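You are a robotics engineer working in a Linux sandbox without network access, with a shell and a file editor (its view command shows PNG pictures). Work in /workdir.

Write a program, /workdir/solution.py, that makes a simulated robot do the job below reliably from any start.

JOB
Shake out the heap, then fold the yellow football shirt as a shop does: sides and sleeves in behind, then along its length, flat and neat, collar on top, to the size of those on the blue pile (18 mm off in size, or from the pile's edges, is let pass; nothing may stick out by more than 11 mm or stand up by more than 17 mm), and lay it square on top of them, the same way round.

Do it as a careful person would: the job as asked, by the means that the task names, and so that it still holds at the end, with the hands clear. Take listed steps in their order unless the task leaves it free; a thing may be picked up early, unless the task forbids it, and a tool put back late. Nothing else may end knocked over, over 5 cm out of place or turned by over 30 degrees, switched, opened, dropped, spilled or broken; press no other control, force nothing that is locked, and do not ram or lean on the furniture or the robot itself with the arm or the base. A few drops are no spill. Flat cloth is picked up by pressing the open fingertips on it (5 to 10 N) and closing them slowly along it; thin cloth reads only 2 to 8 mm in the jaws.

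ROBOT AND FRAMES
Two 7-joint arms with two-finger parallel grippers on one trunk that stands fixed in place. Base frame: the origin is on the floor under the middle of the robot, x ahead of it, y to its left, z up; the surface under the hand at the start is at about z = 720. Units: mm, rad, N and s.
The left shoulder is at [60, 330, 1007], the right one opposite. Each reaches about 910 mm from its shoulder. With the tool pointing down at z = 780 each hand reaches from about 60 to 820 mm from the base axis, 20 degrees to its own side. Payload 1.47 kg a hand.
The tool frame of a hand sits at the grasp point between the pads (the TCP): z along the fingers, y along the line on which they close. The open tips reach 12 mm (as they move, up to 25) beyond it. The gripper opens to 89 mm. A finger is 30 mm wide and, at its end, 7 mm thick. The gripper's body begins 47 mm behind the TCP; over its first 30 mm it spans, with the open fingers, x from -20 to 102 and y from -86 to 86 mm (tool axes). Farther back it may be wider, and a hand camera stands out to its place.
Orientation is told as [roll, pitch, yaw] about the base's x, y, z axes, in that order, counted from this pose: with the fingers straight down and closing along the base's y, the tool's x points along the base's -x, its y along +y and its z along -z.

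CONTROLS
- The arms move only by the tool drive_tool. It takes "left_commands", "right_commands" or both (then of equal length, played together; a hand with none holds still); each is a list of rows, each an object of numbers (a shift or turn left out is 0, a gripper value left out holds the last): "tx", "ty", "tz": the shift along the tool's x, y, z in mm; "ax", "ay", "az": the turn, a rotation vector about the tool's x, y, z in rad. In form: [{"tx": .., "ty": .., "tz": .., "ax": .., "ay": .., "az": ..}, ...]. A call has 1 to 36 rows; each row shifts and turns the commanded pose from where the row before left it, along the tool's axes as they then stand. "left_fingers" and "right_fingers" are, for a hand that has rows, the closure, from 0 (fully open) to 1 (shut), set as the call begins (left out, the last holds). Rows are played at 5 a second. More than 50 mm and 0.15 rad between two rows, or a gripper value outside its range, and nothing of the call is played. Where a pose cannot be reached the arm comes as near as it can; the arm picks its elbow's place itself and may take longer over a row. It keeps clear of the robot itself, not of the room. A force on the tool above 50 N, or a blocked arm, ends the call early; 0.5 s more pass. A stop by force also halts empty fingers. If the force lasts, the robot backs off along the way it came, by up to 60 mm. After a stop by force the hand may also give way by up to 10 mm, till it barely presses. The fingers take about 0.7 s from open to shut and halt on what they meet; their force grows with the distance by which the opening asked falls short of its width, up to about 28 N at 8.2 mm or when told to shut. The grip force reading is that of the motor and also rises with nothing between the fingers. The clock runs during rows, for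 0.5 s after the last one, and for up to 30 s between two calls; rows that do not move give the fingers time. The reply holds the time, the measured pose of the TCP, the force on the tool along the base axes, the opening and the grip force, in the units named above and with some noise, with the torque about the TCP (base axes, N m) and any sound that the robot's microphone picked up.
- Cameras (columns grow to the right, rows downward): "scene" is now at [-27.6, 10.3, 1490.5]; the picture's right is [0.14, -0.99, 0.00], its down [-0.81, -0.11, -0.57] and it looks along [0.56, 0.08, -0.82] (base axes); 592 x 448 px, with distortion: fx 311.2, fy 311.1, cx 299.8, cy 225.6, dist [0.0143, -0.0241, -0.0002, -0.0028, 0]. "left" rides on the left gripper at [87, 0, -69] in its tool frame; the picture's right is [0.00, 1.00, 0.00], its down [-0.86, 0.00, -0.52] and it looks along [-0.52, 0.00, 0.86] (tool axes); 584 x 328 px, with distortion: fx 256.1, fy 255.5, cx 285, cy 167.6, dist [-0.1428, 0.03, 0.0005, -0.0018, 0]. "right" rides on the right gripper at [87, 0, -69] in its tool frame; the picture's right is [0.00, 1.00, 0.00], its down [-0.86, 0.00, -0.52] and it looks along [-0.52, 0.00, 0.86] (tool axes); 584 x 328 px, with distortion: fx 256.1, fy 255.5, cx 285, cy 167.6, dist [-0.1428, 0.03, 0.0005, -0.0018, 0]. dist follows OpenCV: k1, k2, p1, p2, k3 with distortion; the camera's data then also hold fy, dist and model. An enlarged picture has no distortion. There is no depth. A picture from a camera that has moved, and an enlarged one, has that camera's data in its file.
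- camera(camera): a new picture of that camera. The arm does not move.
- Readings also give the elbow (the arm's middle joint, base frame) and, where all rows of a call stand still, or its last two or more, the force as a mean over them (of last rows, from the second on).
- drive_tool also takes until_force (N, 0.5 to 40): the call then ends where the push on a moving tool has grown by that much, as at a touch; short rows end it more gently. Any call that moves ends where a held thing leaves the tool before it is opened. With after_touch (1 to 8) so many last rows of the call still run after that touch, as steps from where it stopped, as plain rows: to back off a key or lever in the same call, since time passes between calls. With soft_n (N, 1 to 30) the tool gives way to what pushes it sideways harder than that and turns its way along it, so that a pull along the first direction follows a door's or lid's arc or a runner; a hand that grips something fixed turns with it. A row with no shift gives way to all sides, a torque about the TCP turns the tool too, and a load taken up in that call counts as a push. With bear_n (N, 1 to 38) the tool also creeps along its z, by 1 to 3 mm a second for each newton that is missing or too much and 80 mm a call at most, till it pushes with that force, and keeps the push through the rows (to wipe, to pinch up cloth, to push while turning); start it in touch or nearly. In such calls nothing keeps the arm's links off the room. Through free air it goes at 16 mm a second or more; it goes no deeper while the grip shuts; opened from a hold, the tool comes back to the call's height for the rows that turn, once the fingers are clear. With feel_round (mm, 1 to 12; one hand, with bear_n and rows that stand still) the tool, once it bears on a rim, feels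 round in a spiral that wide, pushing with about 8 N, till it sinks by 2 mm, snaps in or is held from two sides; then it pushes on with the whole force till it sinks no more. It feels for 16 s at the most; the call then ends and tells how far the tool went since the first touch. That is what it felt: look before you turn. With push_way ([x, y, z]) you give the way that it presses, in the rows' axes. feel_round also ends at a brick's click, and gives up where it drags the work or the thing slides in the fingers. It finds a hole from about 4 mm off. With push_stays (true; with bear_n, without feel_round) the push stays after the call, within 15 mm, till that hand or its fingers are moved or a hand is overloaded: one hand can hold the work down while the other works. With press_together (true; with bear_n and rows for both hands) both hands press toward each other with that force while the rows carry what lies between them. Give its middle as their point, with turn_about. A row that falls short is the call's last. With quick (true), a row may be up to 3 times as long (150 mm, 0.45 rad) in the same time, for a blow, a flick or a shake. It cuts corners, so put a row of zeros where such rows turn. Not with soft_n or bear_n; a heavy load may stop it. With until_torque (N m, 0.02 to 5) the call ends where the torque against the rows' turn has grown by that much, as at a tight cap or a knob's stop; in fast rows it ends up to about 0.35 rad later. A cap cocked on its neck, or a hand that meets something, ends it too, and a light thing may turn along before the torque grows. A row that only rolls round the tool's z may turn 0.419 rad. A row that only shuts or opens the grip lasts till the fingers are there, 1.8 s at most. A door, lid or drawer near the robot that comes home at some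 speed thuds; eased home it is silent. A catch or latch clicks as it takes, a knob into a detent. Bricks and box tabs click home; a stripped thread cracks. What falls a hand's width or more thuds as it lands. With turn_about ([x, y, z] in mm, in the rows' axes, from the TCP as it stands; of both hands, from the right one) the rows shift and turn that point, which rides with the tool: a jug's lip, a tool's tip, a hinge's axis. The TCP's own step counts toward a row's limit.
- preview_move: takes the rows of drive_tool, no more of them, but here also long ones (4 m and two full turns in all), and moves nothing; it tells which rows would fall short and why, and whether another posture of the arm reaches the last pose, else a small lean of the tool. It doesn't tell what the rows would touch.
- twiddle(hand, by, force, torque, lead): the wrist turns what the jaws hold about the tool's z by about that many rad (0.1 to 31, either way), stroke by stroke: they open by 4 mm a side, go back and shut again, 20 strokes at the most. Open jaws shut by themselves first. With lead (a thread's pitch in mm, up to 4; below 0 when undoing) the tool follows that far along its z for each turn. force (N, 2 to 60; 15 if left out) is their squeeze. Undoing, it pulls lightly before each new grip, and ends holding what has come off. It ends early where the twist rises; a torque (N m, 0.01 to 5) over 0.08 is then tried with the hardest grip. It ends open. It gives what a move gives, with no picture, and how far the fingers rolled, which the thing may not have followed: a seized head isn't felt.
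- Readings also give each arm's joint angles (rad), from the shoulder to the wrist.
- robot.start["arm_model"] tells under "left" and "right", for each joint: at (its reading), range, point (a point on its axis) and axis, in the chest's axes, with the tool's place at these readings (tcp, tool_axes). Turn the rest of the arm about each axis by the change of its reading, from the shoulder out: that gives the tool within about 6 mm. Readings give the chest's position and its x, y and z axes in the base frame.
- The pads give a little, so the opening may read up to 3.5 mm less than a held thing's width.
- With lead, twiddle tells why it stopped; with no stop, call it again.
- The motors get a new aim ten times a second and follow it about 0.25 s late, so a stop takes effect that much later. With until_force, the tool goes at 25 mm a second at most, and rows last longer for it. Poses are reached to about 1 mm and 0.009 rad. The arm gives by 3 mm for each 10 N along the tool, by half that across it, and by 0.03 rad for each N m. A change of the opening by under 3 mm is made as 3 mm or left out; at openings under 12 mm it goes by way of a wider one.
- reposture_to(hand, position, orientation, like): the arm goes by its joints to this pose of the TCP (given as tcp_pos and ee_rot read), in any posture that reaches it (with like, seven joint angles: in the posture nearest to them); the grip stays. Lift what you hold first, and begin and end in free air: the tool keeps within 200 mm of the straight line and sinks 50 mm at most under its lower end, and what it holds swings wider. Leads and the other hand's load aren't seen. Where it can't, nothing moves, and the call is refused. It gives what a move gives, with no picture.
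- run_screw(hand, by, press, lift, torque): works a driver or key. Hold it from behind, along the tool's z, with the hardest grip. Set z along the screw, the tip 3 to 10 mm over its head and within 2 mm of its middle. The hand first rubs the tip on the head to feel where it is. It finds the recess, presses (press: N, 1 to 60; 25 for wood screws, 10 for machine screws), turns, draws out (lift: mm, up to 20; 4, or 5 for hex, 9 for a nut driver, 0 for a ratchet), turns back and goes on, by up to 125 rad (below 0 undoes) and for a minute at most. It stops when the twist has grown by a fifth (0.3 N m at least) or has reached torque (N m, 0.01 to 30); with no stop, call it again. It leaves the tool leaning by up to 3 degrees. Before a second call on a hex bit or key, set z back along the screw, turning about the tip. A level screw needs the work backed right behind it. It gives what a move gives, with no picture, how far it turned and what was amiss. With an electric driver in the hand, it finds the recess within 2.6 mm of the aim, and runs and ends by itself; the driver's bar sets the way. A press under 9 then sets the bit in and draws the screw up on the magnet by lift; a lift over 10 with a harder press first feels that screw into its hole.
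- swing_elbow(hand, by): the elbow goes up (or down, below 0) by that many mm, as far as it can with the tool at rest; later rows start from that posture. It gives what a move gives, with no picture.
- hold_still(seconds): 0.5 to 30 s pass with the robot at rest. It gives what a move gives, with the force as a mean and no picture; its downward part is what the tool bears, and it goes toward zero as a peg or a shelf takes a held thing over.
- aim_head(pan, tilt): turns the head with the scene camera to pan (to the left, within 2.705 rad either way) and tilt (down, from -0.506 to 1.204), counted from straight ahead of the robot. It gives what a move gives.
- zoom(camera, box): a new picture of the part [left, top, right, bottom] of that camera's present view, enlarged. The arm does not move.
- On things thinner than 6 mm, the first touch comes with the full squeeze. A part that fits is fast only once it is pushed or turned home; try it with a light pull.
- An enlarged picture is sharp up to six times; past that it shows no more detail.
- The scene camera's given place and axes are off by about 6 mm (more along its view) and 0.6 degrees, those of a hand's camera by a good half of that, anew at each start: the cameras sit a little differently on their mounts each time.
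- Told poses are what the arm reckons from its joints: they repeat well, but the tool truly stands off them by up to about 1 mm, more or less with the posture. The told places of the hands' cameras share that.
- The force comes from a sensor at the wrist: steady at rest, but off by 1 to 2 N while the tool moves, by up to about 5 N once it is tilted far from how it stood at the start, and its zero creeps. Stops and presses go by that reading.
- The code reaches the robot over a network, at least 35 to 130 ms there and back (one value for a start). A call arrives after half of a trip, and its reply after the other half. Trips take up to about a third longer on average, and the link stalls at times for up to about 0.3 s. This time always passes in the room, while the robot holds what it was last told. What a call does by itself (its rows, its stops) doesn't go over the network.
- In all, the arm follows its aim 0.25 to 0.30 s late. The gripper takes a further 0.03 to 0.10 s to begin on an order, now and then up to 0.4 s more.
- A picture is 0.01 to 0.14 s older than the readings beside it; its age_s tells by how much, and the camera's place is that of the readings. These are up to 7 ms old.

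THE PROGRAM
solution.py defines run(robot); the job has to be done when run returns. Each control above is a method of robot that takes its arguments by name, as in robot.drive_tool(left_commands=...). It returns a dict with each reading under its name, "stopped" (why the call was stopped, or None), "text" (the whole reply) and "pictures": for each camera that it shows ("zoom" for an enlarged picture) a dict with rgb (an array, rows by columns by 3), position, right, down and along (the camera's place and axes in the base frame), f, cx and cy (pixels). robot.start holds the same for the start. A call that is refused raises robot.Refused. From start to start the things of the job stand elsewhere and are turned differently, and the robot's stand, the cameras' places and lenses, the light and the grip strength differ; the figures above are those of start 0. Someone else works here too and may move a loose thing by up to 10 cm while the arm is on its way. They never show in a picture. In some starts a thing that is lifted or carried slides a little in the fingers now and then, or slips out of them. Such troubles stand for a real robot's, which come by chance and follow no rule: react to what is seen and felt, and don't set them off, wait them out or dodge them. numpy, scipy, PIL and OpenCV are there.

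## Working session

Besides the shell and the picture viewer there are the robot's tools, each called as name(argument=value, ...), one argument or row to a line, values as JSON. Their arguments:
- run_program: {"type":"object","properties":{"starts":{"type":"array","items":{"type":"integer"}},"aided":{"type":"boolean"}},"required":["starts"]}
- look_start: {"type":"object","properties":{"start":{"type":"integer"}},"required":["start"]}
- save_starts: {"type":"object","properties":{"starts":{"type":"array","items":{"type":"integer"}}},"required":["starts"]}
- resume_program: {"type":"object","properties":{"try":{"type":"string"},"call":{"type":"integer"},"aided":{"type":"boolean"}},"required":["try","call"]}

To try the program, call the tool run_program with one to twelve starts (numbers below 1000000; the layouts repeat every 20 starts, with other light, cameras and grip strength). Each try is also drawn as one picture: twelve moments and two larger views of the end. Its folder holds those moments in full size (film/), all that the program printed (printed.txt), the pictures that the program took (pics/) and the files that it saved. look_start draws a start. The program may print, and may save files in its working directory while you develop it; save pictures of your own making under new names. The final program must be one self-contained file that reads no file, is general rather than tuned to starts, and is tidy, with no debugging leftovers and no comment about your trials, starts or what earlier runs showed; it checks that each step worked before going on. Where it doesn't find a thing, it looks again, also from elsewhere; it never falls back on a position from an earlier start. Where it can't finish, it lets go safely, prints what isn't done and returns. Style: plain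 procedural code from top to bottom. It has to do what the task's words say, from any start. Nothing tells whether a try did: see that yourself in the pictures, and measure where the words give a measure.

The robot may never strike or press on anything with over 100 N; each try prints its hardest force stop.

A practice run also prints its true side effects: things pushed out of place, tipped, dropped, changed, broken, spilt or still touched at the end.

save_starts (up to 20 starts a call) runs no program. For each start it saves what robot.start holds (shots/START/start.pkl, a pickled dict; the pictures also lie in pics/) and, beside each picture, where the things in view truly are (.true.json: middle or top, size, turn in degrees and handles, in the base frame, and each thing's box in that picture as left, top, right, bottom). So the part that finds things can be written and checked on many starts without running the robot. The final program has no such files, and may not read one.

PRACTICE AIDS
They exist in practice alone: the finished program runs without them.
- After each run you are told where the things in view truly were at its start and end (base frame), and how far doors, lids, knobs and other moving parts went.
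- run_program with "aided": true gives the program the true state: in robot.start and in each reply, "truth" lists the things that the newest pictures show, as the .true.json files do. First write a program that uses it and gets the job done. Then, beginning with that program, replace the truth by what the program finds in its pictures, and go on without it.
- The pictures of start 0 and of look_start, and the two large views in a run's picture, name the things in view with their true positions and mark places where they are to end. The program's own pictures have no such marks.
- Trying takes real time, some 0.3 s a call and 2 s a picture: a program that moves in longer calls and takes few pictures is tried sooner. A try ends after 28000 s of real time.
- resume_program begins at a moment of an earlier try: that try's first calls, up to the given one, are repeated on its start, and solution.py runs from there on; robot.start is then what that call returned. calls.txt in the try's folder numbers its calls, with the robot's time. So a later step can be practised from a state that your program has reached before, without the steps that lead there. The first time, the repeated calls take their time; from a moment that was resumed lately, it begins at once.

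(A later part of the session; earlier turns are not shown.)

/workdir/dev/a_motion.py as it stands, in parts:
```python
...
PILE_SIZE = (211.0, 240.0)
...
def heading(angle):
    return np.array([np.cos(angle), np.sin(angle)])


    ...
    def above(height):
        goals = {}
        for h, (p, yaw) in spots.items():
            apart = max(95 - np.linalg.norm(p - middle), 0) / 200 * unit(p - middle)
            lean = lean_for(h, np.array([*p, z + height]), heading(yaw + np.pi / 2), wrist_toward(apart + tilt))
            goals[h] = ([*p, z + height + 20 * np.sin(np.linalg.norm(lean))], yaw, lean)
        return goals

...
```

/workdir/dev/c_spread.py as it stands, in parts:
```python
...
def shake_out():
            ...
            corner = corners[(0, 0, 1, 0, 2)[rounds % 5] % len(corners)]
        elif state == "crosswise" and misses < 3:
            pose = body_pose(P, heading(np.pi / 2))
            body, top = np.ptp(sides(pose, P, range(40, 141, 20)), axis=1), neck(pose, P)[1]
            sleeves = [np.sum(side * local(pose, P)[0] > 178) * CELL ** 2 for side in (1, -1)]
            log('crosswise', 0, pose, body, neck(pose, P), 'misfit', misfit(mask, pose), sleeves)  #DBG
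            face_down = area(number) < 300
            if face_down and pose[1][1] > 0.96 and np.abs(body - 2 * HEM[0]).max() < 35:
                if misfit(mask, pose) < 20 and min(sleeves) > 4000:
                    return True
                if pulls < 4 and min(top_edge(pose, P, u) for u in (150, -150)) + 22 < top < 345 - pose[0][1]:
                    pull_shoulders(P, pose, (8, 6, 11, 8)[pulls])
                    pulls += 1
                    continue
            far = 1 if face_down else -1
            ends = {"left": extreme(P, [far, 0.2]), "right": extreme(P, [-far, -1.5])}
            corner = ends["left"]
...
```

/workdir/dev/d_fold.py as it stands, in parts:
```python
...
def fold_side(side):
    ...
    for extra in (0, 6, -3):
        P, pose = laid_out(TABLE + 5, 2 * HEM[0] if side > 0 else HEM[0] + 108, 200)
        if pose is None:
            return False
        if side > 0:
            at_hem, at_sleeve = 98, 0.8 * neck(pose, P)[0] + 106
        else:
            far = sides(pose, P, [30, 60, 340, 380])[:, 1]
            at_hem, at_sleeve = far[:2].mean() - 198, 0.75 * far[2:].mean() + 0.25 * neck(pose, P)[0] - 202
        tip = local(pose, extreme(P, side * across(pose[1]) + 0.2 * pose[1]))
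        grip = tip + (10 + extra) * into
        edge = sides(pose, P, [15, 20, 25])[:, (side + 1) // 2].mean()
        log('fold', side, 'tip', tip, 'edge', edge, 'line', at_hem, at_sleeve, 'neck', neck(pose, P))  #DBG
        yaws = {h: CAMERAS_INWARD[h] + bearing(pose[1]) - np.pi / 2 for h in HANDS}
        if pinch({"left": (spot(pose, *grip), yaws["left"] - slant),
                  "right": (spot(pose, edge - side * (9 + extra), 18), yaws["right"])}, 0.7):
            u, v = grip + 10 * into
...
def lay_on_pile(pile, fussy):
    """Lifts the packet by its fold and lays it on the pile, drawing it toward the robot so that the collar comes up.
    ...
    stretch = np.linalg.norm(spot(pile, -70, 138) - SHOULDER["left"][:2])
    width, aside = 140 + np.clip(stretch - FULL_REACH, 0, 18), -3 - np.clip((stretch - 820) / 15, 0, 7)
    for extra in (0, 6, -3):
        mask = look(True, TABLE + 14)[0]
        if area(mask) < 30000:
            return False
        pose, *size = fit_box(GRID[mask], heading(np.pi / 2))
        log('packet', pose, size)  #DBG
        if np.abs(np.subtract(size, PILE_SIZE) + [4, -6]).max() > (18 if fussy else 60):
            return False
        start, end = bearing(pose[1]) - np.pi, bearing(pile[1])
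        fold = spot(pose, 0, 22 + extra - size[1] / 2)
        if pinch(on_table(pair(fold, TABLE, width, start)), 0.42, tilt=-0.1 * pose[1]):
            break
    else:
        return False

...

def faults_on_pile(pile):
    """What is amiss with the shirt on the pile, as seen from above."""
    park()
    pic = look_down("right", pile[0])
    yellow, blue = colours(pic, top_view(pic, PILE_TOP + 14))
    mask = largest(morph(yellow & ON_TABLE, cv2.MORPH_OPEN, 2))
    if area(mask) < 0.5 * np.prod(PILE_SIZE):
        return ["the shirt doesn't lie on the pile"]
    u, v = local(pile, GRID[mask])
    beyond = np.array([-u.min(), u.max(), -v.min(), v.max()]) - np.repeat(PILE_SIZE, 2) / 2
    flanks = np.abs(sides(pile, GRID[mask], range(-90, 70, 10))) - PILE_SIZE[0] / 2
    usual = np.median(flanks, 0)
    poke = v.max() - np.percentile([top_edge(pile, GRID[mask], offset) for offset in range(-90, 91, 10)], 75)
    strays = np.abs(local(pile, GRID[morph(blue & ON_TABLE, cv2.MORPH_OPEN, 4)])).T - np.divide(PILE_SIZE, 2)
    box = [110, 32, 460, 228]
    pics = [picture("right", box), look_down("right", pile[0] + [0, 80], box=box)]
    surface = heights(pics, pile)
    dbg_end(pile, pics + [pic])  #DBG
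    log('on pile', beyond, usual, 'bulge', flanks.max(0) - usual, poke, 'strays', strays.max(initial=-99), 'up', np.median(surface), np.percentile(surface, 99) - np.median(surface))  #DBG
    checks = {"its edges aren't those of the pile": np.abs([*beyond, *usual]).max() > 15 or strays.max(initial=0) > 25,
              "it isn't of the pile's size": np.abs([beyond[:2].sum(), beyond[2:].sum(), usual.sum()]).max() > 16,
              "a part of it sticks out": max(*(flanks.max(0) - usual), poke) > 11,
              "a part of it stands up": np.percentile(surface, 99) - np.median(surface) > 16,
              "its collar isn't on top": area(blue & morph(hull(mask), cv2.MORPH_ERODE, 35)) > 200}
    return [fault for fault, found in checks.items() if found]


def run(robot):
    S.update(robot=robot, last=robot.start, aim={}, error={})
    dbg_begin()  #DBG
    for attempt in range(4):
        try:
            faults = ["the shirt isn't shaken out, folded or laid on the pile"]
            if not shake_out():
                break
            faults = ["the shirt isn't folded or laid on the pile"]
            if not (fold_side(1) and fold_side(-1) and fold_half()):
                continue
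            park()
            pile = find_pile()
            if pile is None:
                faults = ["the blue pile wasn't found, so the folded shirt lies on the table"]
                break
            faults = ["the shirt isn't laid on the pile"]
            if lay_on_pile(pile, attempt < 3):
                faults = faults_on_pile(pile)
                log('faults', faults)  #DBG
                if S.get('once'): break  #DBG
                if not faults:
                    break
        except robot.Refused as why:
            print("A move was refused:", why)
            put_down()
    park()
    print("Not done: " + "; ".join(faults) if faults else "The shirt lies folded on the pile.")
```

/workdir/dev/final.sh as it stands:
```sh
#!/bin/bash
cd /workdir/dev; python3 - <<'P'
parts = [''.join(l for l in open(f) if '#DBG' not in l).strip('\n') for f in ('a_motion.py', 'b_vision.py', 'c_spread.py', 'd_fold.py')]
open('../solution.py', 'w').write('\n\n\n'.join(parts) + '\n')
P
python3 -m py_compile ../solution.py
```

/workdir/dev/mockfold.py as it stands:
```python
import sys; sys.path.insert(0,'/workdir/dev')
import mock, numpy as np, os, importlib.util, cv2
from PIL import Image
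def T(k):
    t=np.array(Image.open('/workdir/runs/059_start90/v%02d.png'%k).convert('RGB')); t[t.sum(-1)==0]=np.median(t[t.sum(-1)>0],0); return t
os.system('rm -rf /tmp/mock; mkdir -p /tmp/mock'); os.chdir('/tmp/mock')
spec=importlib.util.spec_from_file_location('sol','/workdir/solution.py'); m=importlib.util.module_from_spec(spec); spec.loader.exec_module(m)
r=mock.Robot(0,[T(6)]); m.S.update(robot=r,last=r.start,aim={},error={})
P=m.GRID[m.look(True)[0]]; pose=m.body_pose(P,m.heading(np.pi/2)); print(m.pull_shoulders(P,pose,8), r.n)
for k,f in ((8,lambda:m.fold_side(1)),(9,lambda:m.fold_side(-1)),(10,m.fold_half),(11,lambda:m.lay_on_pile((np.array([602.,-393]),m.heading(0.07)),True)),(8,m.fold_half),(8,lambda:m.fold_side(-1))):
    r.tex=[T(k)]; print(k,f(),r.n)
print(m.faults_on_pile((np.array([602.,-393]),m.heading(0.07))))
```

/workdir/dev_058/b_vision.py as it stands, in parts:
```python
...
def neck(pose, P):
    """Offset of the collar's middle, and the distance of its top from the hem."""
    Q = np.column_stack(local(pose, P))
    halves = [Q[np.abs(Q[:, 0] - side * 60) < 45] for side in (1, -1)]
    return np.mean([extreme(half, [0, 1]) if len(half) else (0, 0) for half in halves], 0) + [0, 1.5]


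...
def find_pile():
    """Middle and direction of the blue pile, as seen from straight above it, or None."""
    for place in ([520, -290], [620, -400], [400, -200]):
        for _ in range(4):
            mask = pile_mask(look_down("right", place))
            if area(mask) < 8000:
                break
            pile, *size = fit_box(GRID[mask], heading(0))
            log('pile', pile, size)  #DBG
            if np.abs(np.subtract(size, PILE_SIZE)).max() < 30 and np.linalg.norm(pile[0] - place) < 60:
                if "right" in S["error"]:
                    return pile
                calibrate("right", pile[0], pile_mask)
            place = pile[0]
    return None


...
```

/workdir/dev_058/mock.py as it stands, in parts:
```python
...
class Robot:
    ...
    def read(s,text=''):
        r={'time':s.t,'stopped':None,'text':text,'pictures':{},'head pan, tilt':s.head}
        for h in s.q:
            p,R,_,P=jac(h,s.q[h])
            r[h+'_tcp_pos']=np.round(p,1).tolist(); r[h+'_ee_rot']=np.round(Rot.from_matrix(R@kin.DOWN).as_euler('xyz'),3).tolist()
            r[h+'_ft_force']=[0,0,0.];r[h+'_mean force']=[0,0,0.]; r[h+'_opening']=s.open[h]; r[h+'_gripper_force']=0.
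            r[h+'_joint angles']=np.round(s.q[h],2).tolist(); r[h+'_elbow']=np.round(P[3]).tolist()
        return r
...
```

```bash
cd /workdir/dev; mkdir -p ../dev_060 && cp a_motion.py b_vision.py c_spread.py d_fold.py ../dev_060/
python3 - <<'P'
def sub(f, pairs):
    s = open(f).read()
    for a, b in pairs:
        assert s.count(a) == 1, (f, a, s.count(a))
        s = s.replace(a, b)
    open(f, 'w').write(s)
sub('c_spread.py', [("min(sleeves) > 4000", "min(sleeves) > 3200")])
sub('b_vision.py', [('"""Middle and direction of the blue pile, as seen from straight above it, or None."""',
                     '"""Pose and size of the blue pile, as seen from straight above it; both are None if it isn\'t found."""'),
                    ("                    return pile\n", "                    return pile, np.array(size)\n"),
                    ("            place = pile[0]\n    return None\n", "            place = pile[0]\n    return None, None\n")])
sub('d_fold.py', [("far[:2].mean() - 198, 0.75 * far[2:].mean() + 0.25 * neck(pose, P)[0] - 202",
                   "far[:2].mean() - 194, 0.75 * far[2:].mean() + 0.25 * neck(pose, P)[0] - 198"),
    ("np.subtract(size, PILE_SIZE) + [4, -6]", "np.subtract(size, PILE_SIZE) + [5, -7]"),
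    ('''def faults_on_pile(pile):
    """What is amiss with the shirt on the pile, as seen from above."""
''', '''def faults_on_pile(pile, size, allowed):
    """What is amiss with the shirt on the pile, as seen from above; size and edges may be off by the allowed amount.

    The pile's size is that of its top, beyond which the rounded folds reach a little."""
'''),
    ("- np.repeat(PILE_SIZE, 2) / 2", "- np.repeat(size + [3, 10], 2) / 2"),
    ("range(-90, 70, 10))) - PILE_SIZE[0] / 2", "range(-90, 70, 10))) - size[0] / 2"),
    ("np.abs([*beyond, *usual]).max() > 15 or", "np.abs([*beyond, *usual]).max() > allowed or"),
    ("usual.sum()]).max() > 16,", "usual.sum()]).max() > allowed,"),
    ("for attempt in range(4):", "for attempt in range(5):"),
    ("            pile = find_pile()\n", "            pile, size = find_pile()\n"),
    ("lay_on_pile(pile, attempt < 3)", "lay_on_pile(pile, attempt < 4)"),
    ("faults = faults_on_pile(pile)", "faults = faults_on_pile(pile, size, min(16 + attempt, 18))")])
sub('mockfold.py', [("m.faults_on_pile((np.array([602.,-393]),m.heading(0.07)))", "m.faults_on_pile((np.array([602.,-393]),m.heading(0.07)),np.array([209.,232]),16)")])
P
./final.sh; diff solution_060.py ../solution.py; cat mocklay.py
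```

```text
490c490
<     """Middle and direction of the blue pile, as seen from straight above it, or None."""
---
>     """Pose and size of the blue pile, as seen from straight above it; both are None if it isn't found."""
499c499
<                     return pile
---
>                     return pile, np.array(size)
502c502
<     return None
---
>     return None, None
667c667
<                 if misfit(mask, pose) < 20 and min(sleeves) > 4000:
---
>                 if misfit(mask, pose) < 20 and min(sleeves) > 3200:
730c730
<             at_hem, at_sleeve = far[:2].mean() - 198, 0.75 * far[2:].mean() + 0.25 * neck(pose, P)[0] - 202
---
>             at_hem, at_sleeve = far[:2].mean() - 194, 0.75 * far[2:].mean() + 0.25 * neck(pose, P)[0] - 198
785c785
<         if np.abs(np.subtract(size, PILE_SIZE) + [4, -6]).max() > (18 if fussy else 60):
---
>         if np.abs(np.subtract(size, PILE_SIZE) + [5, -7]).max() > (18 if fussy else 60):
819,820c819,822
< def faults_on_pile(pile):
<     """What is amiss with the shirt on the pile, as seen from above."""
---
> def faults_on_pile(pile, size, allowed):
>     """What is amiss with the shirt on the pile, as seen from above; size and edges may be off by the allowed amount.
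> 
>     The pile's size is that of its top, beyond which the rounded folds reach a little."""
828,829c830,831
<     beyond = np.array([-u.min(), u.max(), -v.min(), v.max()]) - np.repeat(PILE_SIZE, 2) / 2
<     flanks = np.abs(sides(pile, GRID[mask], range(-90, 70, 10))) - PILE_SIZE[0] / 2
---
>     beyond = np.array([-u.min(), u.max(), -v.min(), v.max()]) - np.repeat(size + [3, 10], 2) / 2
>     flanks = np.abs(sides(pile, GRID[mask], range(-90, 70, 10))) - size[0] / 2
836,837c838,839
<     checks = {"its edges aren't those of the pile": np.abs([*beyond, *usual]).max() > 15 or strays.max(initial=0) > 25,
<               "it isn't of the pile's size": np.abs([beyond[:2].sum(), beyond[2:].sum(), usual.sum()]).max() > 16,
---
>     checks = {"its edges aren't those of the pile": np.abs([*beyond, *usual]).max() > allowed or strays.max(initial=0) > 25,
>               "it isn't of the pile's size": np.abs([beyond[:2].sum(), beyond[2:].sum(), usual.sum()]).max() > allowed,
846c848
<     for attempt in range(4):
---
>     for attempt in range(5):
855c857
<             pile = find_pile()
---
>             pile, size = find_pile()
860,861c862,863
<             if lay_on_pile(pile, attempt < 3):
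<                 faults = faults_on_pile(pile)
---
>             if lay_on_pile(pile, attempt < 4):
>                 faults = faults_on_pile(pile, size, min(16 + attempt, 18))
import sys; sys.path.insert(0,'/workdir/dev')
import mock, numpy as np, os, importlib.util, cv2
from PIL import Image
t=np.array(Image.open('/workdir/runs/056_start61/v13.png').convert('RGB')); t[t.sum(-1)==0]=150
os.system('rm -rf /tmp/mock; mkdir -p /tmp/mock'); os.chdir('/tmp/mock')
spec=importlib.util.spec_from_file_location('sol','/workdir/solution.py'); m=importlib.util.module_from_spec(spec); spec.loader.exec_module(m)
for x,y,deg in ((602,-393,0),(602,-393,10),(450,-380,-10)):
    r=mock.Robot(0,[t]); m.S.update(robot=r,last=r.start,aim={},error={})
    pile=(np.array([x,y],float), m.heading(np.radians(deg)))
    print(m.lay_on_pile(pile,True))
t2=np.full_like(t,150); c=((m.GRID[0,0]-pile[0])/2).astype(int)
t2[c[0]-66:c[0]+66,c[1]-57:c[1]+57]=np.random.randint(0,30,(132,114,3))+(170,140,20); r.tex=[t2]
print(m.faults_on_pile(pile))
```

```bash
cd /workdir/dev; timeout 400 python3 mockfold.py 2>&1 | tail -20
```

```text
None 12
8 True 25
9 True 40
10 True 53
11 True 74
8 False 78
8 False 82
["its edges aren't those of the pile", "it isn't of the pile's size", 'a part of it sticks out', 'a part of it stands up']
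```

```bash
cd /workdir/dev; cp ../solution.py solution_061.py; grep -c DBG ../solution.py; grep -n "dbg_\|log(" ../solution.py
```

```text
0
512:            grain = np.log(sample(pic, np.dstack([places, np.full(places.shape[:2], z)]))[..., :2].sum(-1) + 8)
```

run_program(
  starts=[121,122,124,125,128,129,130,131,132,134,137,140],
)

```text
start 121: the program ran to its end; ended at 390 s after 233 calls; force stops 0; side effects: none; picture: runs/061_start121/film.png
truly, at the start (base frame, mm): yellow football shirt middle [451.0, 50.0, 755.0], its own corners (two of the hem, then the upper outer ends) [[532.0, 45.0, 722.0], [456.0, 27.0, 721.0], [434.0, 148.0, 721.0], [512.0, -23.0, 723.0]], the middle of its top edge [360.0, 103.0, 721.0], 17% lying open; folded blue shirt middle [509.0, -215.0, 751.0], turned -93.0 degrees; folded blue shirt middle [506.0, -226.0, 730.0], turned -95.0 degrees
truly, at the end (base frame, mm): yellow football shirt middle [485.0, -223.0, 773.0], its own corners (two of the hem, then the upper outer ends) [[625.0, -168.0, 778.0], [609.0, -276.0, 778.0], [492.0, -180.0, 776.0], [494.0, -276.0, 776.0]], the middle of its top edge [602.0, -235.0, 779.0], 26% lying open; folded blue shirt middle [509.0, -215.0, 751.0], turned -93.0 degrees; folded blue shirt middle [506.0, -226.0, 730.0], turned -95.0 degrees
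The shirt lies folded on the pile.

start 122: the program ran to its end; ended at 393 s after 231 calls; force stops 0; side effects: none; picture: runs/061_start122/film.png
truly, at the start (base frame, mm): yellow football shirt middle [451.0, 50.0, 755.0], its own corners (two of the hem, then the upper outer ends) [[532.0, 45.0, 722.0], [456.0, 27.0, 721.0], [434.0, 148.0, 721.0], [512.0, -23.0, 723.0]], the middle of its top edge [360.0, 103.0, 721.0], 17% lying open; folded blue shirt middle [458.0, -218.0, 751.0], turned -99.0 degrees; folded blue shirt middle [455.0, -232.0, 730.0], turned -101.0 degrees
truly, at the end (base frame, mm): yellow football shirt middle [440.0, -214.0, 774.0], its own corners (two of the hem, then the upper outer ends) [[573.0, -177.0, 777.0], [557.0, -268.0, 768.0], [455.0, -172.0, 770.0], [439.0, -247.0, 776.0]], the middle of its top edge [559.0, -227.0, 770.0], 25% lying open; folded blue shirt middle [458.0, -218.0, 751.0], turned -99.0 degrees; folded blue shirt middle [455.0, -232.0, 730.0], turned -101.0 degrees
The shirt lies folded on the pile.

start 124: the program ran to its end; ended at 538 s after 305 calls; force stops 0; side effects: none; picture: runs/061_start124/film.png
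truly, at the start (base frame, mm): yellow football shirt middle [469.0, 70.0, 755.0], its own corners (two of the hem, then the upper outer ends) [[388.0, 74.0, 722.0], [464.0, 93.0, 721.0], [486.0, -28.0, 721.0], [408.0, 143.0, 723.0]], the middle of its top edge [560.0, 17.0, 721.0], 17% lying open; folded blue shirt middle [462.0, -209.0, 751.0], turned -65.0 degrees; folded blue shirt middle [464.0, -216.0, 730.0], turned -68.0 degrees
truly, at the end (base frame, mm): yellow football shirt middle [448.0, -216.0, 773.0], its own corners (two of the hem, then the upper outer ends) [[524.0, -110.0, 790.0], [583.0, -213.0, 771.0], [450.0, -178.0, 768.0], [493.0, -247.0, 776.0]], the middle of its top edge [558.0, -170.0, 771.0], 27% lying open; folded blue shirt middle [462.0, -209.0, 751.0], turned -65.0 degrees; folded blue shirt middle [464.0, -216.0, 730.0], turned -68.0 degrees
The shirt lies folded on the pile.

start 125: the program ran to its end; ended at 531 s after 313 calls; force stops 0; side effects: none; picture: runs/061_start125/film.png
truly, at the start (base frame, mm): yellow football shirt middle [469.0, 70.0, 755.0], its own corners (two of the hem, then the upper outer ends) [[388.0, 75.0, 722.0], [464.0, 93.0, 721.0], [486.0, -28.0, 721.0], [408.0, 143.0, 723.0]], the middle of its top edge [560.0, 17.0, 721.0], 17% lying open; folded blue shirt middle [531.0, -375.0, 751.0], turned -88.0 degrees; leaflet middle [869.0, 410.0, 853.0], turned -90.0 degrees; folded blue shirt middle [528.0, -382.0, 730.0], turned -91.0 degrees
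truly, at the end (base frame, mm): yellow football shirt middle [519.0, -377.0, 774.0], its own corners (two of the hem, then the upper outer ends) [[645.0, -306.0, 778.0], [628.0, -421.0, 773.0], [545.0, -340.0, 766.0], [525.0, -413.0, 782.0]], the middle of its top edge [642.0, -371.0, 768.0], 28% lying open; folded blue shirt middle [531.0, -375.0, 751.0], turned -88.0 degrees; folded blue shirt middle [528.0, -382.0, 730.0], turned -91.0 degrees
The shirt lies folded on the pile.

start 128: the program ran to its end; ended at 520 s after 304 calls; force stops 0; side effects: none; picture: runs/061_start128/film.png
truly, at the start (base frame, mm): yellow football shirt middle [469.0, 70.0, 755.0], its own corners (two of the hem, then the upper outer ends) [[388.0, 74.0, 722.0], [464.0, 93.0, 721.0], [486.0, -28.0, 721.0], [408.0, 143.0, 723.0]], the middle of its top edge [560.0, 17.0, 721.0], 17% lying open; folded blue shirt middle [549.0, -232.0, 751.0], turned -80.0 degrees; folded blue shirt middle [551.0, -233.0, 730.0], turned -83.0 degrees
truly, at the end (base frame, mm): yellow football shirt middle [541.0, -232.0, 773.0], its own corners (two of the hem, then the upper outer ends) [[656.0, -171.0, 773.0], [679.0, -284.0, 766.0], [579.0, -175.0, 771.0], [573.0, -276.0, 780.0]], the middle of its top edge [660.0, -216.0, 773.0], 26% lying open; folded blue shirt middle [549.0, -232.0, 751.0], turned -80.0 degrees; folded blue shirt middle [551.0, -233.0, 730.0], turned -83.0 degrees
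The shirt lies folded on the pile.

start 129: the program ran to its end; ended at 1015 s after 582 calls; force stops 0; side effects: none; picture: runs/061_start129/film.png
truly, at the start (base frame, mm): yellow football shirt middle [469.0, 70.0, 755.0], its own corners (two of the hem, then the upper outer ends) [[388.0, 74.0, 722.0], [464.0, 93.0, 721.0], [486.0, -28.0, 721.0], [408.0, 143.0, 723.0]], the middle of its top edge [560.0, 17.0, 721.0], 17% lying open
truly, at the end (base frame, mm): yellow football shirt middle [576.0, -387.0, 773.0], its own corners (two of the hem, then the upper outer ends) [[681.0, -337.0, 770.0], [711.0, -479.0, 779.0], [626.0, -357.0, 769.0], [598.0, -422.0, 776.0]], the middle of its top edge [692.0, -360.0, 766.0], 27% lying open; folded blue shirt middle [602.0, -393.0, 751.0], turned -86.0 degrees
The shirt lies folded on the pile.

start 130: the program ran to its end; ended at 324 s after 187 calls; force stops 0; side effects: none; picture: runs/061_start130/film.png
truly, at the start (base frame, mm): yellow football shirt middle [469.0, 70.0, 755.0], its own corners (two of the hem, then the upper outer ends) [[388.0, 74.0, 722.0], [464.0, 93.0, 721.0], [486.0, -28.0, 721.0], [408.0, 143.0, 723.0]], the middle of its top edge [560.0, 17.0, 721.0], 17% lying open; folded blue shirt middle [485.0, -308.0, 751.0], turned -83.0 degrees; folded blue shirt middle [487.0, -311.0, 730.0], turned -85.0 degrees
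truly, at the end (base frame, mm): yellow football shirt middle [482.0, -314.0, 774.0], its own corners (two of the hem, then the upper outer ends) [[600.0, -259.0, 762.0], [608.0, -377.0, 773.0], [488.0, -308.0, 767.0], [529.0, -340.0, 782.0]], the middle of its top edge [594.0, -284.0, 767.0], 29% lying open; folded blue shirt middle [485.0, -308.0, 751.0], turned -83.0 degrees; folded blue shirt middle [487.0, -311.0, 730.0], turned -85.0 degrees
The shirt lies folded on the pile.

start 131: the program ran to its end; ended at 755 s after 417 calls; force stops 0; side effects: none; picture: runs/061_start131/film.png
truly, at the start (base frame, mm): yellow football shirt middle [451.0, 50.0, 755.0], its own corners (two of the hem, then the upper outer ends) [[532.0, 45.0, 722.0], [456.0, 27.0, 721.0], [434.0, 148.0, 721.0], [512.0, -23.0, 723.0]], the middle of its top edge [360.0, 103.0, 721.0], 17% lying open; folded blue shirt middle [471.0, -205.0, 751.0], turned -74.0 degrees; folded blue shirt middle [474.0, -206.0, 730.0], turned -77.0 degrees
truly, at the end (base frame, mm): yellow football shirt middle [461.0, -208.0, 774.0], its own corners (two of the hem, then the upper outer ends) [[569.0, -132.0, 770.0], [611.0, -246.0, 773.0], [468.0, -155.0, 770.0], [488.0, -246.0, 779.0]], the middle of its top edge [570.0, -170.0, 770.0], 27% lying open; folded blue shirt middle [471.0, -205.0, 751.0], turned -74.0 degrees; folded blue shirt middle [474.0, -206.0, 730.0], turned -77.0 degrees
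The shirt lies folded on the pile.

start 132: the program ran to its end; ended at 328 s after 187 calls; force stops 0; side effects: none; picture: runs/061_start132/film.png
truly, at the start (base frame, mm): yellow football shirt middle [469.0, 70.0, 755.0], its own corners (two of the hem, then the upper outer ends) [[388.0, 74.0, 722.0], [464.0, 93.0, 721.0], [486.0, -28.0, 721.0], [408.0, 143.0, 723.0]], the middle of its top edge [560.0, 17.0, 721.0], 17% lying open; folded blue shirt middle [566.0, -215.0, 751.0], turned -89.0 degrees; folded blue shirt middle [564.0, -223.0, 730.0], turned -92.0 degrees
truly, at the end (base frame, mm): yellow football shirt middle [561.0, -219.0, 774.0], its own corners (two of the hem, then the upper outer ends) [[689.0, -156.0, 761.0], [664.0, -267.0, 775.0], [595.0, -201.0, 766.0], [605.0, -267.0, 785.0]], the middle of its top edge [679.0, -194.0, 767.0], 28% lying open; folded blue shirt middle [566.0, -215.0, 751.0], turned -89.0 degrees; folded blue shirt middle [564.0, -223.0, 730.0], turned -92.0 degrees
The shirt lies folded on the pile.

start 134: the program ran to its end; ended at 591 s after 337 calls; force stops 0; side effects: none; picture: runs/061_start134/film.png
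truly, at the start (base frame, mm): yellow football shirt middle [451.0, 50.0, 755.0], its own corners (two of the hem, then the upper outer ends) [[532.0, 45.0, 722.0], [456.0, 27.0, 721.0], [434.0, 148.0, 721.0], [512.0, -23.0, 723.0]], the middle of its top edge [360.0, 103.0, 721.0], 17% lying open; folded blue shirt middle [484.0, -279.0, 751.0], turned -64.0 degrees; folded blue shirt middle [487.0, -286.0, 730.0], turned -66.0 degrees
truly, at the end (base frame, mm): yellow football shirt middle [484.0, -283.0, 773.0], its own corners (two of the hem, then the upper outer ends) [[571.0, -164.0, 778.0], [629.0, -279.0, 771.0], [478.0, -240.0, 769.0], [525.0, -315.0, 774.0]], the middle of its top edge [583.0, -230.0, 771.0], 28% lying open; folded blue shirt middle [484.0, -279.0, 751.0], turned -64.0 degrees; folded blue shirt middle [487.0, -286.0, 730.0], turned -66.0 degrees
The shirt lies folded on the pile.

start 137: the program ran to its end; ended at 411 s after 231 calls; force stops 0; side effects: none; picture: runs/061_start137/film.png
truly, at the start (base frame, mm): yellow football shirt middle [451.0, 50.0, 755.0], its own corners (two of the hem, then the upper outer ends) [[532.0, 45.0, 722.0], [456.0, 27.0, 721.0], [434.0, 148.0, 721.0], [512.0, -23.0, 723.0]], the middle of its top edge [360.0, 103.0, 721.0], 17% lying open; folded blue shirt middle [436.0, -213.0, 751.0], turned -65.0 degrees; folded blue shirt middle [438.0, -221.0, 730.0], turned -67.0 degrees
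truly, at the end (base frame, mm): yellow football shirt middle [424.0, -218.0, 774.0], its own corners (two of the hem, then the upper outer ends) [[517.0, -124.0, 773.0], [562.0, -215.0, 771.0], [416.0, -173.0, 770.0], [468.0, -241.0, 776.0]], the middle of its top edge [535.0, -172.0, 775.0], 27% lying open; folded blue shirt middle [436.0, -213.0, 751.0], turned -65.0 degrees; folded blue shirt middle [438.0, -221.0, 730.0], turned -67.0 degrees
The shirt lies folded on the pile.

start 140: the program ran to its end; ended at 480 s after 282 calls; force stops 0; side effects: none; picture: runs/061_start140/film.png
truly, at the start (base frame, mm): yellow football shirt middle [451.0, 50.0, 755.0], its own corners (two of the hem, then the upper outer ends) [[532.0, 45.0, 722.0], [456.0, 27.0, 721.0], [434.0, 148.0, 721.0], [512.0, -23.0, 723.0]], the middle of its top edge [360.0, 103.0, 721.0], 17% lying open; folded blue shirt middle [477.0, -218.0, 751.0], turned -115.0 degrees; folded blue shirt middle [471.0, -220.0, 730.0], turned -118.0 degrees
truly, at the end (base frame, mm): yellow football shirt middle [459.0, -214.0, 773.0], its own corners (two of the hem, then the upper outer ends) [[603.0, -221.0, 772.0], [549.0, -310.0, 768.0], [475.0, -192.0, 766.0], [461.0, -260.0, 774.0]], the middle of its top edge [565.0, -264.0, 770.0], 28% lying open; folded blue shirt middle [477.0, -218.0, 751.0], turned -115.0 degrees; folded blue shirt middle [471.0, -220.0, 730.0], turned -118.0 degrees
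The shirt lies folded on the pile.
```

```bash
cd /workdir/dev; timeout 550 python3 clean.py 061; cat tops.py
```

```text
errors [-1.7, 2.7] [2.5, 1.2]
121 strip [193. 201. 203. 203. 205. 203.] neck [ -0. 487.] packet [207. 257.] at [487. 332.   0.] pile [ 504. -220.    0.  205.  233.]
      lay1 L,R,near,far [-4.  4.  8. -2.] size [212. 246.] usual [-9.  1.] bulge [6. 4.] poke 11 up 9  ok
errors [-6.0, 3.1] [-0.1, 3.7]
122 strip [189. 191. 191. 189. 193. 195.] neck [  2. 476.] packet [196. 246.] at [481. 319.   3.] pile [ 455. -218.   -8.  207.  230.]
      lay1 L,R,near,far [ -4. -10.   5.  -4.] size [197. 241.] usual [ -5. -13.] bulge [1. 2.] poke 8 up 9  S
errors [-4.1, 3.3] [-1.7, -1.0]
124 strip [191. 199. 201. 205. 209. 207.] neck [  7. 476.] packet [209. 251.] at [490. 325.   0.] pile [ 461. -211.   24.  208.  230.]
      lay1 L,R,near,far [1. 6. 3. 0.] size [218. 243.] usual [-2.  2.] bulge [2. 4.] poke 10 up 8  ok
errors [5.5, 2.6] [2.2, 1.7]
125 strip [190. 200. 203. 208. 210. 208.] neck [  5. 483.] packet [211. 249.] at [475. 324.   5.] pile [ 530. -375.    0.  207.  229.]
      lay1 L,R,near,far [-2.  6.  2.  0.] size [214. 242.] usual [-2. -3.] bulge [0. 7.] poke 7 up 8  ok
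errors [8.1, 0.3] [0.0, 2.0]
128 strip [181. 191. 191. 191. 197. 199.] neck [ -8. 483.] packet [205. 252.] at [481. 318.   1.] pile [ 547. -234.    9.  209.  232.]
      lay1 L,R,near,far [-2.  0. -2.  7.] size [209. 246.] usual [ -3. -11.] bulge [1. 9.] poke 9 up 8  ok
errors [2.1, -0.1] [-2.7, -1.4]
129 strip [195. 203. 201. 197. 207. 207.] neck [  7. 468.] packet [209. 241.] at [494. 320.   0.] pile [ 600. -396.    4.  207.  231.]
      lay1 L,R,near,far [ 7. 15.  2.  6.] size [233. 249.] usual [ 5. -2.] bulge [ 3. 17.] poke 7 up 9  SO
129 strip [193. 195. 195. 197. 205. 205.] neck [  6. 482.] packet [212. 248.] at [486. 315.  -3.] pile [ 600. -395.    4.  208.  231.]
      lay2 L,R,near,far [ 15.  -3.  17. -11.] size [223. 246.] usual [ 6. -9.] bulge [9. 5.] poke 7 up 9  E
errors [1.0, -0.8] [-1.1, -2.4]
130 strip [185. 195. 203. 211. 215. 205.] neck [  5. 474.] packet [219. 253.] at [481. 323.   4.] pile [ 483. -309.    7.  208.  231.]
      lay1 L,R,near,far [ 5. 11. -6.  5.] size [227. 239.] usual [1. 9.] bulge [4. 3.] poke 6 up 9  ok
errors [7.1, 5.7] [2.5, 2.3]
131 strip [197. 201. 201. 199. 201. 197.] neck [ -1. 475.] packet [208. 256.] at [497. 329.  -4.] pile [ 470. -207.   16.  210.  233.]
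      lay1 L,R,near,far [12. -5.  8.  2.] size [218. 249.] usual [ 4. -5.] bulge [7. 1.] poke 12 up 10  O
131 strip [197. 195. 199. 199. 201. 197.] neck [ -1. 468.] packet [201. 259.] at [492. 337.   0.] pile [ 470. -207.   16.  210.  232.]
      lay2 L,R,near,far [1. 3. 2. 3.] size [215. 245.] usual [-0. -4.] bulge [2. 4.] poke 9 up 12  ok
errors [-0.4, 2.2] [3.3, -2.0]
132 strip [194. 198. 202. 206. 216. 218.] neck [ 10. 472.] packet [220. 251.] at [470. 317.   7.] pile [ 566. -217.    1.  209.  231.]
      lay1 L,R,near,far [ 7.  4. -1.  5.] size [222. 244.] usual [-0.  1.] bulge [7. 4.] poke 7 up 12  ok
errors [-0.7, 1.4] [-1.7, 2.3]
134 strip [189. 197. 201. 205. 209. 203.] neck [  1. 478.] packet [207. 257.] at [482. 331.   2.] pile [ 484. -281.   27.  208.  231.]
      lay1 L,R,near,far [ 0.  4. -7. 14.] size [216. 247.] usual [-1. -0.] bulge [2. 3.] poke 7 up 9  ok
errors [-3.0, 3.3] [2.7, -2.3]
137 strip [197. 201. 201. 203. 205. 207.] neck [  2. 479.] packet [209. 251.] at [486. 319.   0.] pile [ 435. -215.   26.  205.  227.]
      lay1 L,R,near,far [ 1.  0. -2. -1.] size [212. 237.] usual [-1. -7.] bulge [2. 8.] poke 8 up 8  ok
errors [3.6, 2.3] [0.9, -1.1]
140 strip [193. 199. 199. 201. 203. 203.] neck [ -2. 479.] packet [205. 247.] at [492. 333.   0.] pile [ 474. -219.  -25.  208.  230.]
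      lay1 L,R,near,far [-1.  7.  4. -4.] size [217. 240.] usual [-5.  3.] bulge [4. 4.] poke 5 up 8  ok

import sys, glob, pickle
exec(open('/workdir/dev/a_motion.py').read()); exec(open('/workdir/dev/b_vision.py').read())
from PIL import Image
outs=[]
for f in sorted(glob.glob('/workdir/runs/'+sys.argv[1]+'*/end*.pkl')):
    pile,_,_,pics=pickle.load(open(f,'rb'))
    V,U=np.meshgrid(np.arange(155,-155,-1.0),np.arange(-145,145,1.0),indexing='ij')
    im=sample(pics[0],np.dstack([pile[0]+U[...,None]*across(pile[1])+V[...,None]*pile[1],np.full(U.shape,777.)]))
    im=np.clip(im*220/np.percentile(im[...,0],90),0,255).astype(np.uint8).copy()
    cv2.rectangle(im,(145-107,155-122),(145+107,155+122),(0,0,255),1); cv2.putText(im,f.split('start')[1][:-4],(3,14),0,0.5,(255,0,0),1); outs.append(im)
while len(outs)%6: outs.append(outs[0]*0)
Image.fromarray(np.vstack([np.hstack(outs[i:i+6]) for i in range(0,len(outs),6)])).save('/tmp/s.png')
```

```bash
cd /workdir/dev; python3 tops.py 061; cat cleanpull.py; timeout 300 python3 cleanpull.py 061
```

```text
import sys
from clean import *
def one2(d):
    fs=sorted(glob.glob(d+'/pics/*.png'),key=lambda f:int(os.path.basename(f).split('_')[0]))[3:]
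    kind=[os.path.basename(f).split('_')[1][:-4] for f in fs]
    eL=cal(fs[1],fs[2],m.shirt_mask); txt=d[-3:]+' e=%s: '%np.round(eL,1).tolist(); keep=[]; near=[]; prev=None
    for i,f in enumerate(fs):
        if kind[i]=='left': txt+='.'; continue
        if kind[i]=='right': txt+='R'; continue
        pic=load(f,eL)
        if pic['position'][1]<0: continue
        y,b=m.colours(pic,m.top_view(pic,724)); mask,num=m.shirt_in(y&m.ON_TABLE,b); P=m.GRID[mask]; A=m.area(mask)
        if A<60000: txt+=' P'; continue
        pose=m.body_pose(P,m.heading(np.pi/2)); w=np.ptp(m.sides(pose,P,[60,100]),axis=1).mean(); nk=m.neck(pose,P)
        if w>300 or nk[1]<400:
            txt+=' (%s%d,%d,m%d)'%('^' if m.area(num)>=300 else '',pose[0][1],nk[1],m.misfit(mask,pose))
            if nk[1]>400 and kind[i-1]=='zoom' and prev is not None and prev<400: keep.append((d[-3:],f,eL,m.misfit(mask,pose)))
        elif w>240: txt+=' F%d'%w; P0,pose0=P,pose
        else:
            txt+=' S%d'%w; V=[30,130,230,330,400]; s0,s1=m.sides(pose0,P0,V),m.sides(pose0,P,V)
            far=m.sides(pose0,P0,[30,60,340,380])[:,1]; n0=m.neck(pose0,P0); ah,asl=far[:2].mean()-198,.75*far[2:].mean()+.25*n0[0]-202
            tip=m.local(pose0,m.extreme(P0,-m.across(pose0[1])+.2*pose0[1])); line=ah+(asl-ah)*(np.array(V)-20)/(tip[1]-20)
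            near.append(np.r_[s0[:,1],s1[:,1]-s0[:,1],s0[:,0],s1[:,0]-line,np.ptp(s1,axis=1),line,tip,n0,eL])
        prev=nk[1]
    return txt,keep,near
if __name__=='__main__':
    with Pool(2) as p: res=p.map(one2,sorted(glob.glob('/workdir/runs/'+sys.argv[1]+'*')),1)
    print('\n'.join(r[0] for r in res))
    R=np.array([n for r in res for n in r[2]]); np.save('/tmp/R2.npy',R); print(R.mean(0)[:30].reshape(6,5),R.mean(0)[30:]); print(R.std(0)[:30].reshape(6,5))
    outs=[]
    for name,f,eL,mis in [k for r in res for k in r[1]]:
        X,Y=np.meshgrid(np.arange(790,190,-2.0),np.arange(480,160,-2.0),indexing='ij')
        im=m.sample(load(f,eL),np.dstack([X,Y,np.full(X.shape,724.)])); im=np.clip(im*230/np.percentile(im[...,0],90),0,255).astype(np.uint8).copy()
        cv2.putText(im,'%s m%d'%(name,mis),(3,14),0,0.5,(255,0,0),1); outs.append(im)
    while len(outs)%12: outs.append(outs[0]*0)
    Image.fromarray(np.vstack([np.hstack(outs[i:i+12]) for i in range(0,len(outs),12)])).save('/tmp/s.png')
121 e=[-1.7, 2.7]: ....... (^-42,313,m80). (-50,347,m63) (-48,483,m15) (-48,483,m15) F273 S199RRRRR PR
122 e=[-6.0, 3.1]: ....... (^-10,293,m89). (-49,347,m63) (-46,474,m12) (-46,474,m14) F272 S190RRRRR PR
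124 e=[-4.1, 3.3]: ........... (^-42,308,m81). (-48,343,m65) (-40,468,m10) (-40,468,m11) F279 S199RRRRR PR
125 e=[5.5, 2.6]: ......... (^-25,308,m82). (-59,323,m75). (-44,345,m64) (-44,476,m15) (-44,476,m15) F290 S198RRRRR PR
128 e=[8.1, 0.3]: ........... (^-44,333,m69). (-51,349,m62) (-51,480,m15) (-51,480,m15) F273 S190RRRRR PR
129 e=[2.1, -0.1]: ............. (-48,332,m71) (76,358,m62). (-44,328,m73) (-33,463,m14) (-33,463,m14) F283 S201RRRRR PR.R.... (^-49,303,m83). (-64,353,m59) (-51,484,m14) (-51,484,m14) F270 S195RR PR
130 e=[1.0, -0.8]: ....... (-41,315,m80) (-37,467,m15) (-37,468,m14) F265 S193RRRR PR
131 e=[7.1, 5.7]: ....... (^-40,310,m82). (-48,342,m66) (-46,475,m14) (-46,475,m14) F266 S201RRRRR PR.R.... (-43,328,m73) (-38,470,m12) (-38,470,m12) F267 S198RR PR
132 e=[-0.4, 2.2]: ....... (-56,346,m64) (-50,474,m12) (-50,474,m12) F262 S197RRRRR PR
134 e=[-0.7, 1.4]: ............ (-28,306,m85) (127,325,m74). (-40,332,m70) (-40,471,m14) (-40,471,m14) F280 S194RRRR PR
137 e=[-3.0, 3.3]: ....... (^-41,304,m84). (-58,350,m62) (-52,482,m12) (-52,483,m12) F274 S200RRRRR PR
140 e=[3.6, 2.3]: ......... (-38,301,m87) (-21,456,m20). (-39,330,m71) (-37,476,m19) (-37,476,m19) F276 S198RRRRR PR
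[[ 135.  137.  138.  137.  139.]
 [  -8.   -6.   -5.   -3.   -3.]
 [-136. -138. -138. -204. -171.]
 [  -4.    3.   11.   18.   23.]
 [ 194.  199.  201.  203.  207.]
 [ -63.  -71.  -79.  -87.  -93.]] [-228.  363.   34.  476.    1.    2.]
[[ 3.  4.  4.  3.  2.]
 [ 3.  2.  2.  2.  2.]
 [ 4.  4.  4.  7. 14.]
 [ 3.  3.  3.  4.  4.]
 [ 4.  3.  4.  6.  6.]
 [ 3.  3.  3.  4.  4.]]
```

View /tmp/s.png

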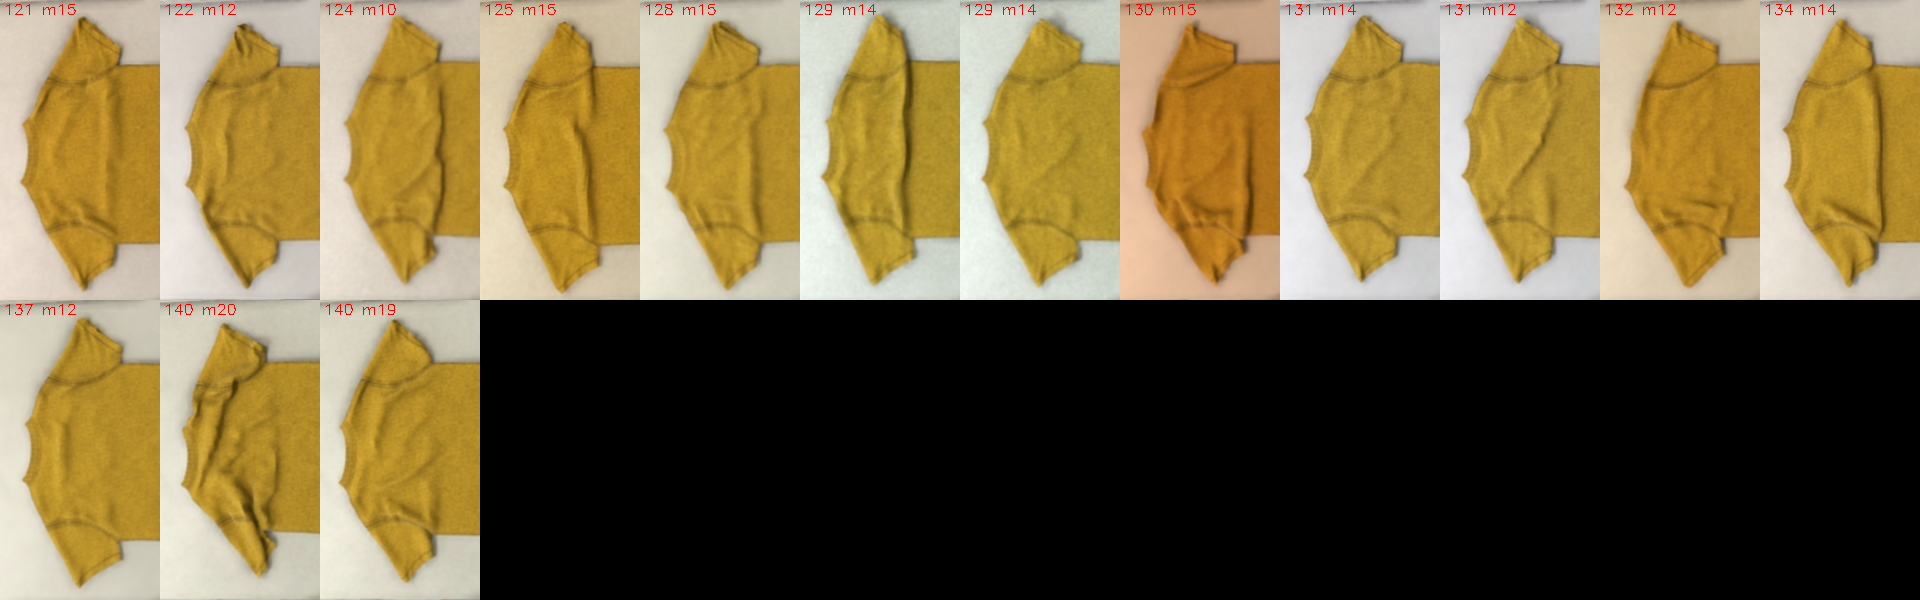

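View /workdir/runs/061_start121/film.png

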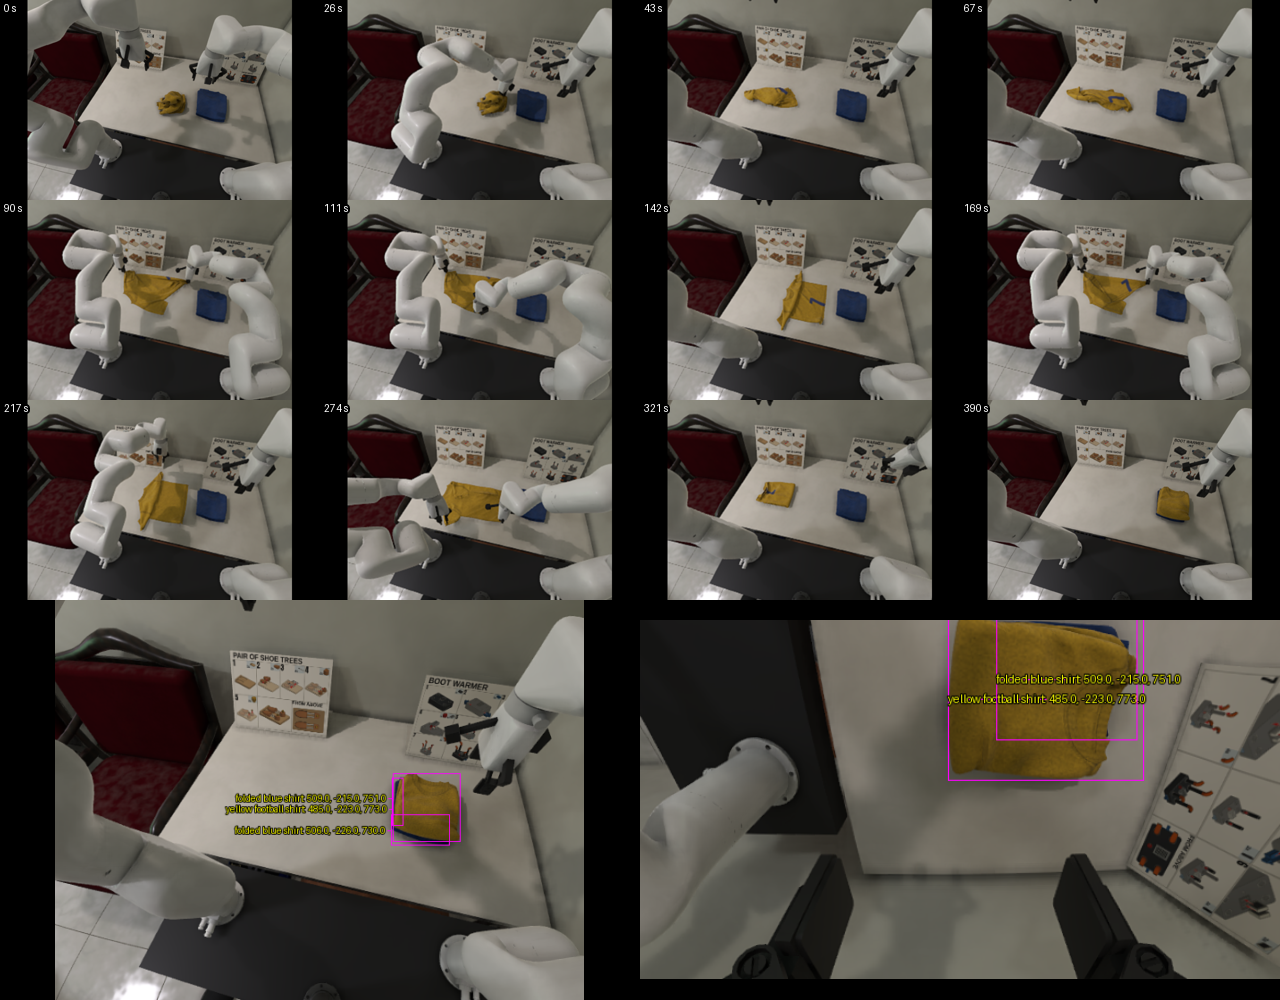

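```bash
cd /workdir/dev; python3 tops.py 061; cp /tmp/s.png /tmp/tops061.png; cat /workdir/runs/061_start129/printed.txt; ls /workdir/runs/061_start129; ls /workdir/runs/061_start129/pics | tail -30
```

```text
The shirt lies folded on the pile.
calls.txt
end1.pkl
end2.pkl
film
film.png
pics
printed.txt
solution.py
451_left.json
451_left.png
473_left.json
473_left.png
497_zoom.json
497_zoom.png
520_left.json
520_left.png
543_zoom.json
543_zoom.png
556_zoom.json
556_zoom.png
560_zoom.json
560_zoom.png
574_zoom.json
574_zoom.png
589_zoom.json
589_zoom.png
604_right.json
604_right.png
607_right.json
607_right.png
611_zoom.json
611_zoom.png
633_right.json
633_right.png
634_zoom.json
634_zoom.png
637_zoom.json
637_zoom.png
```

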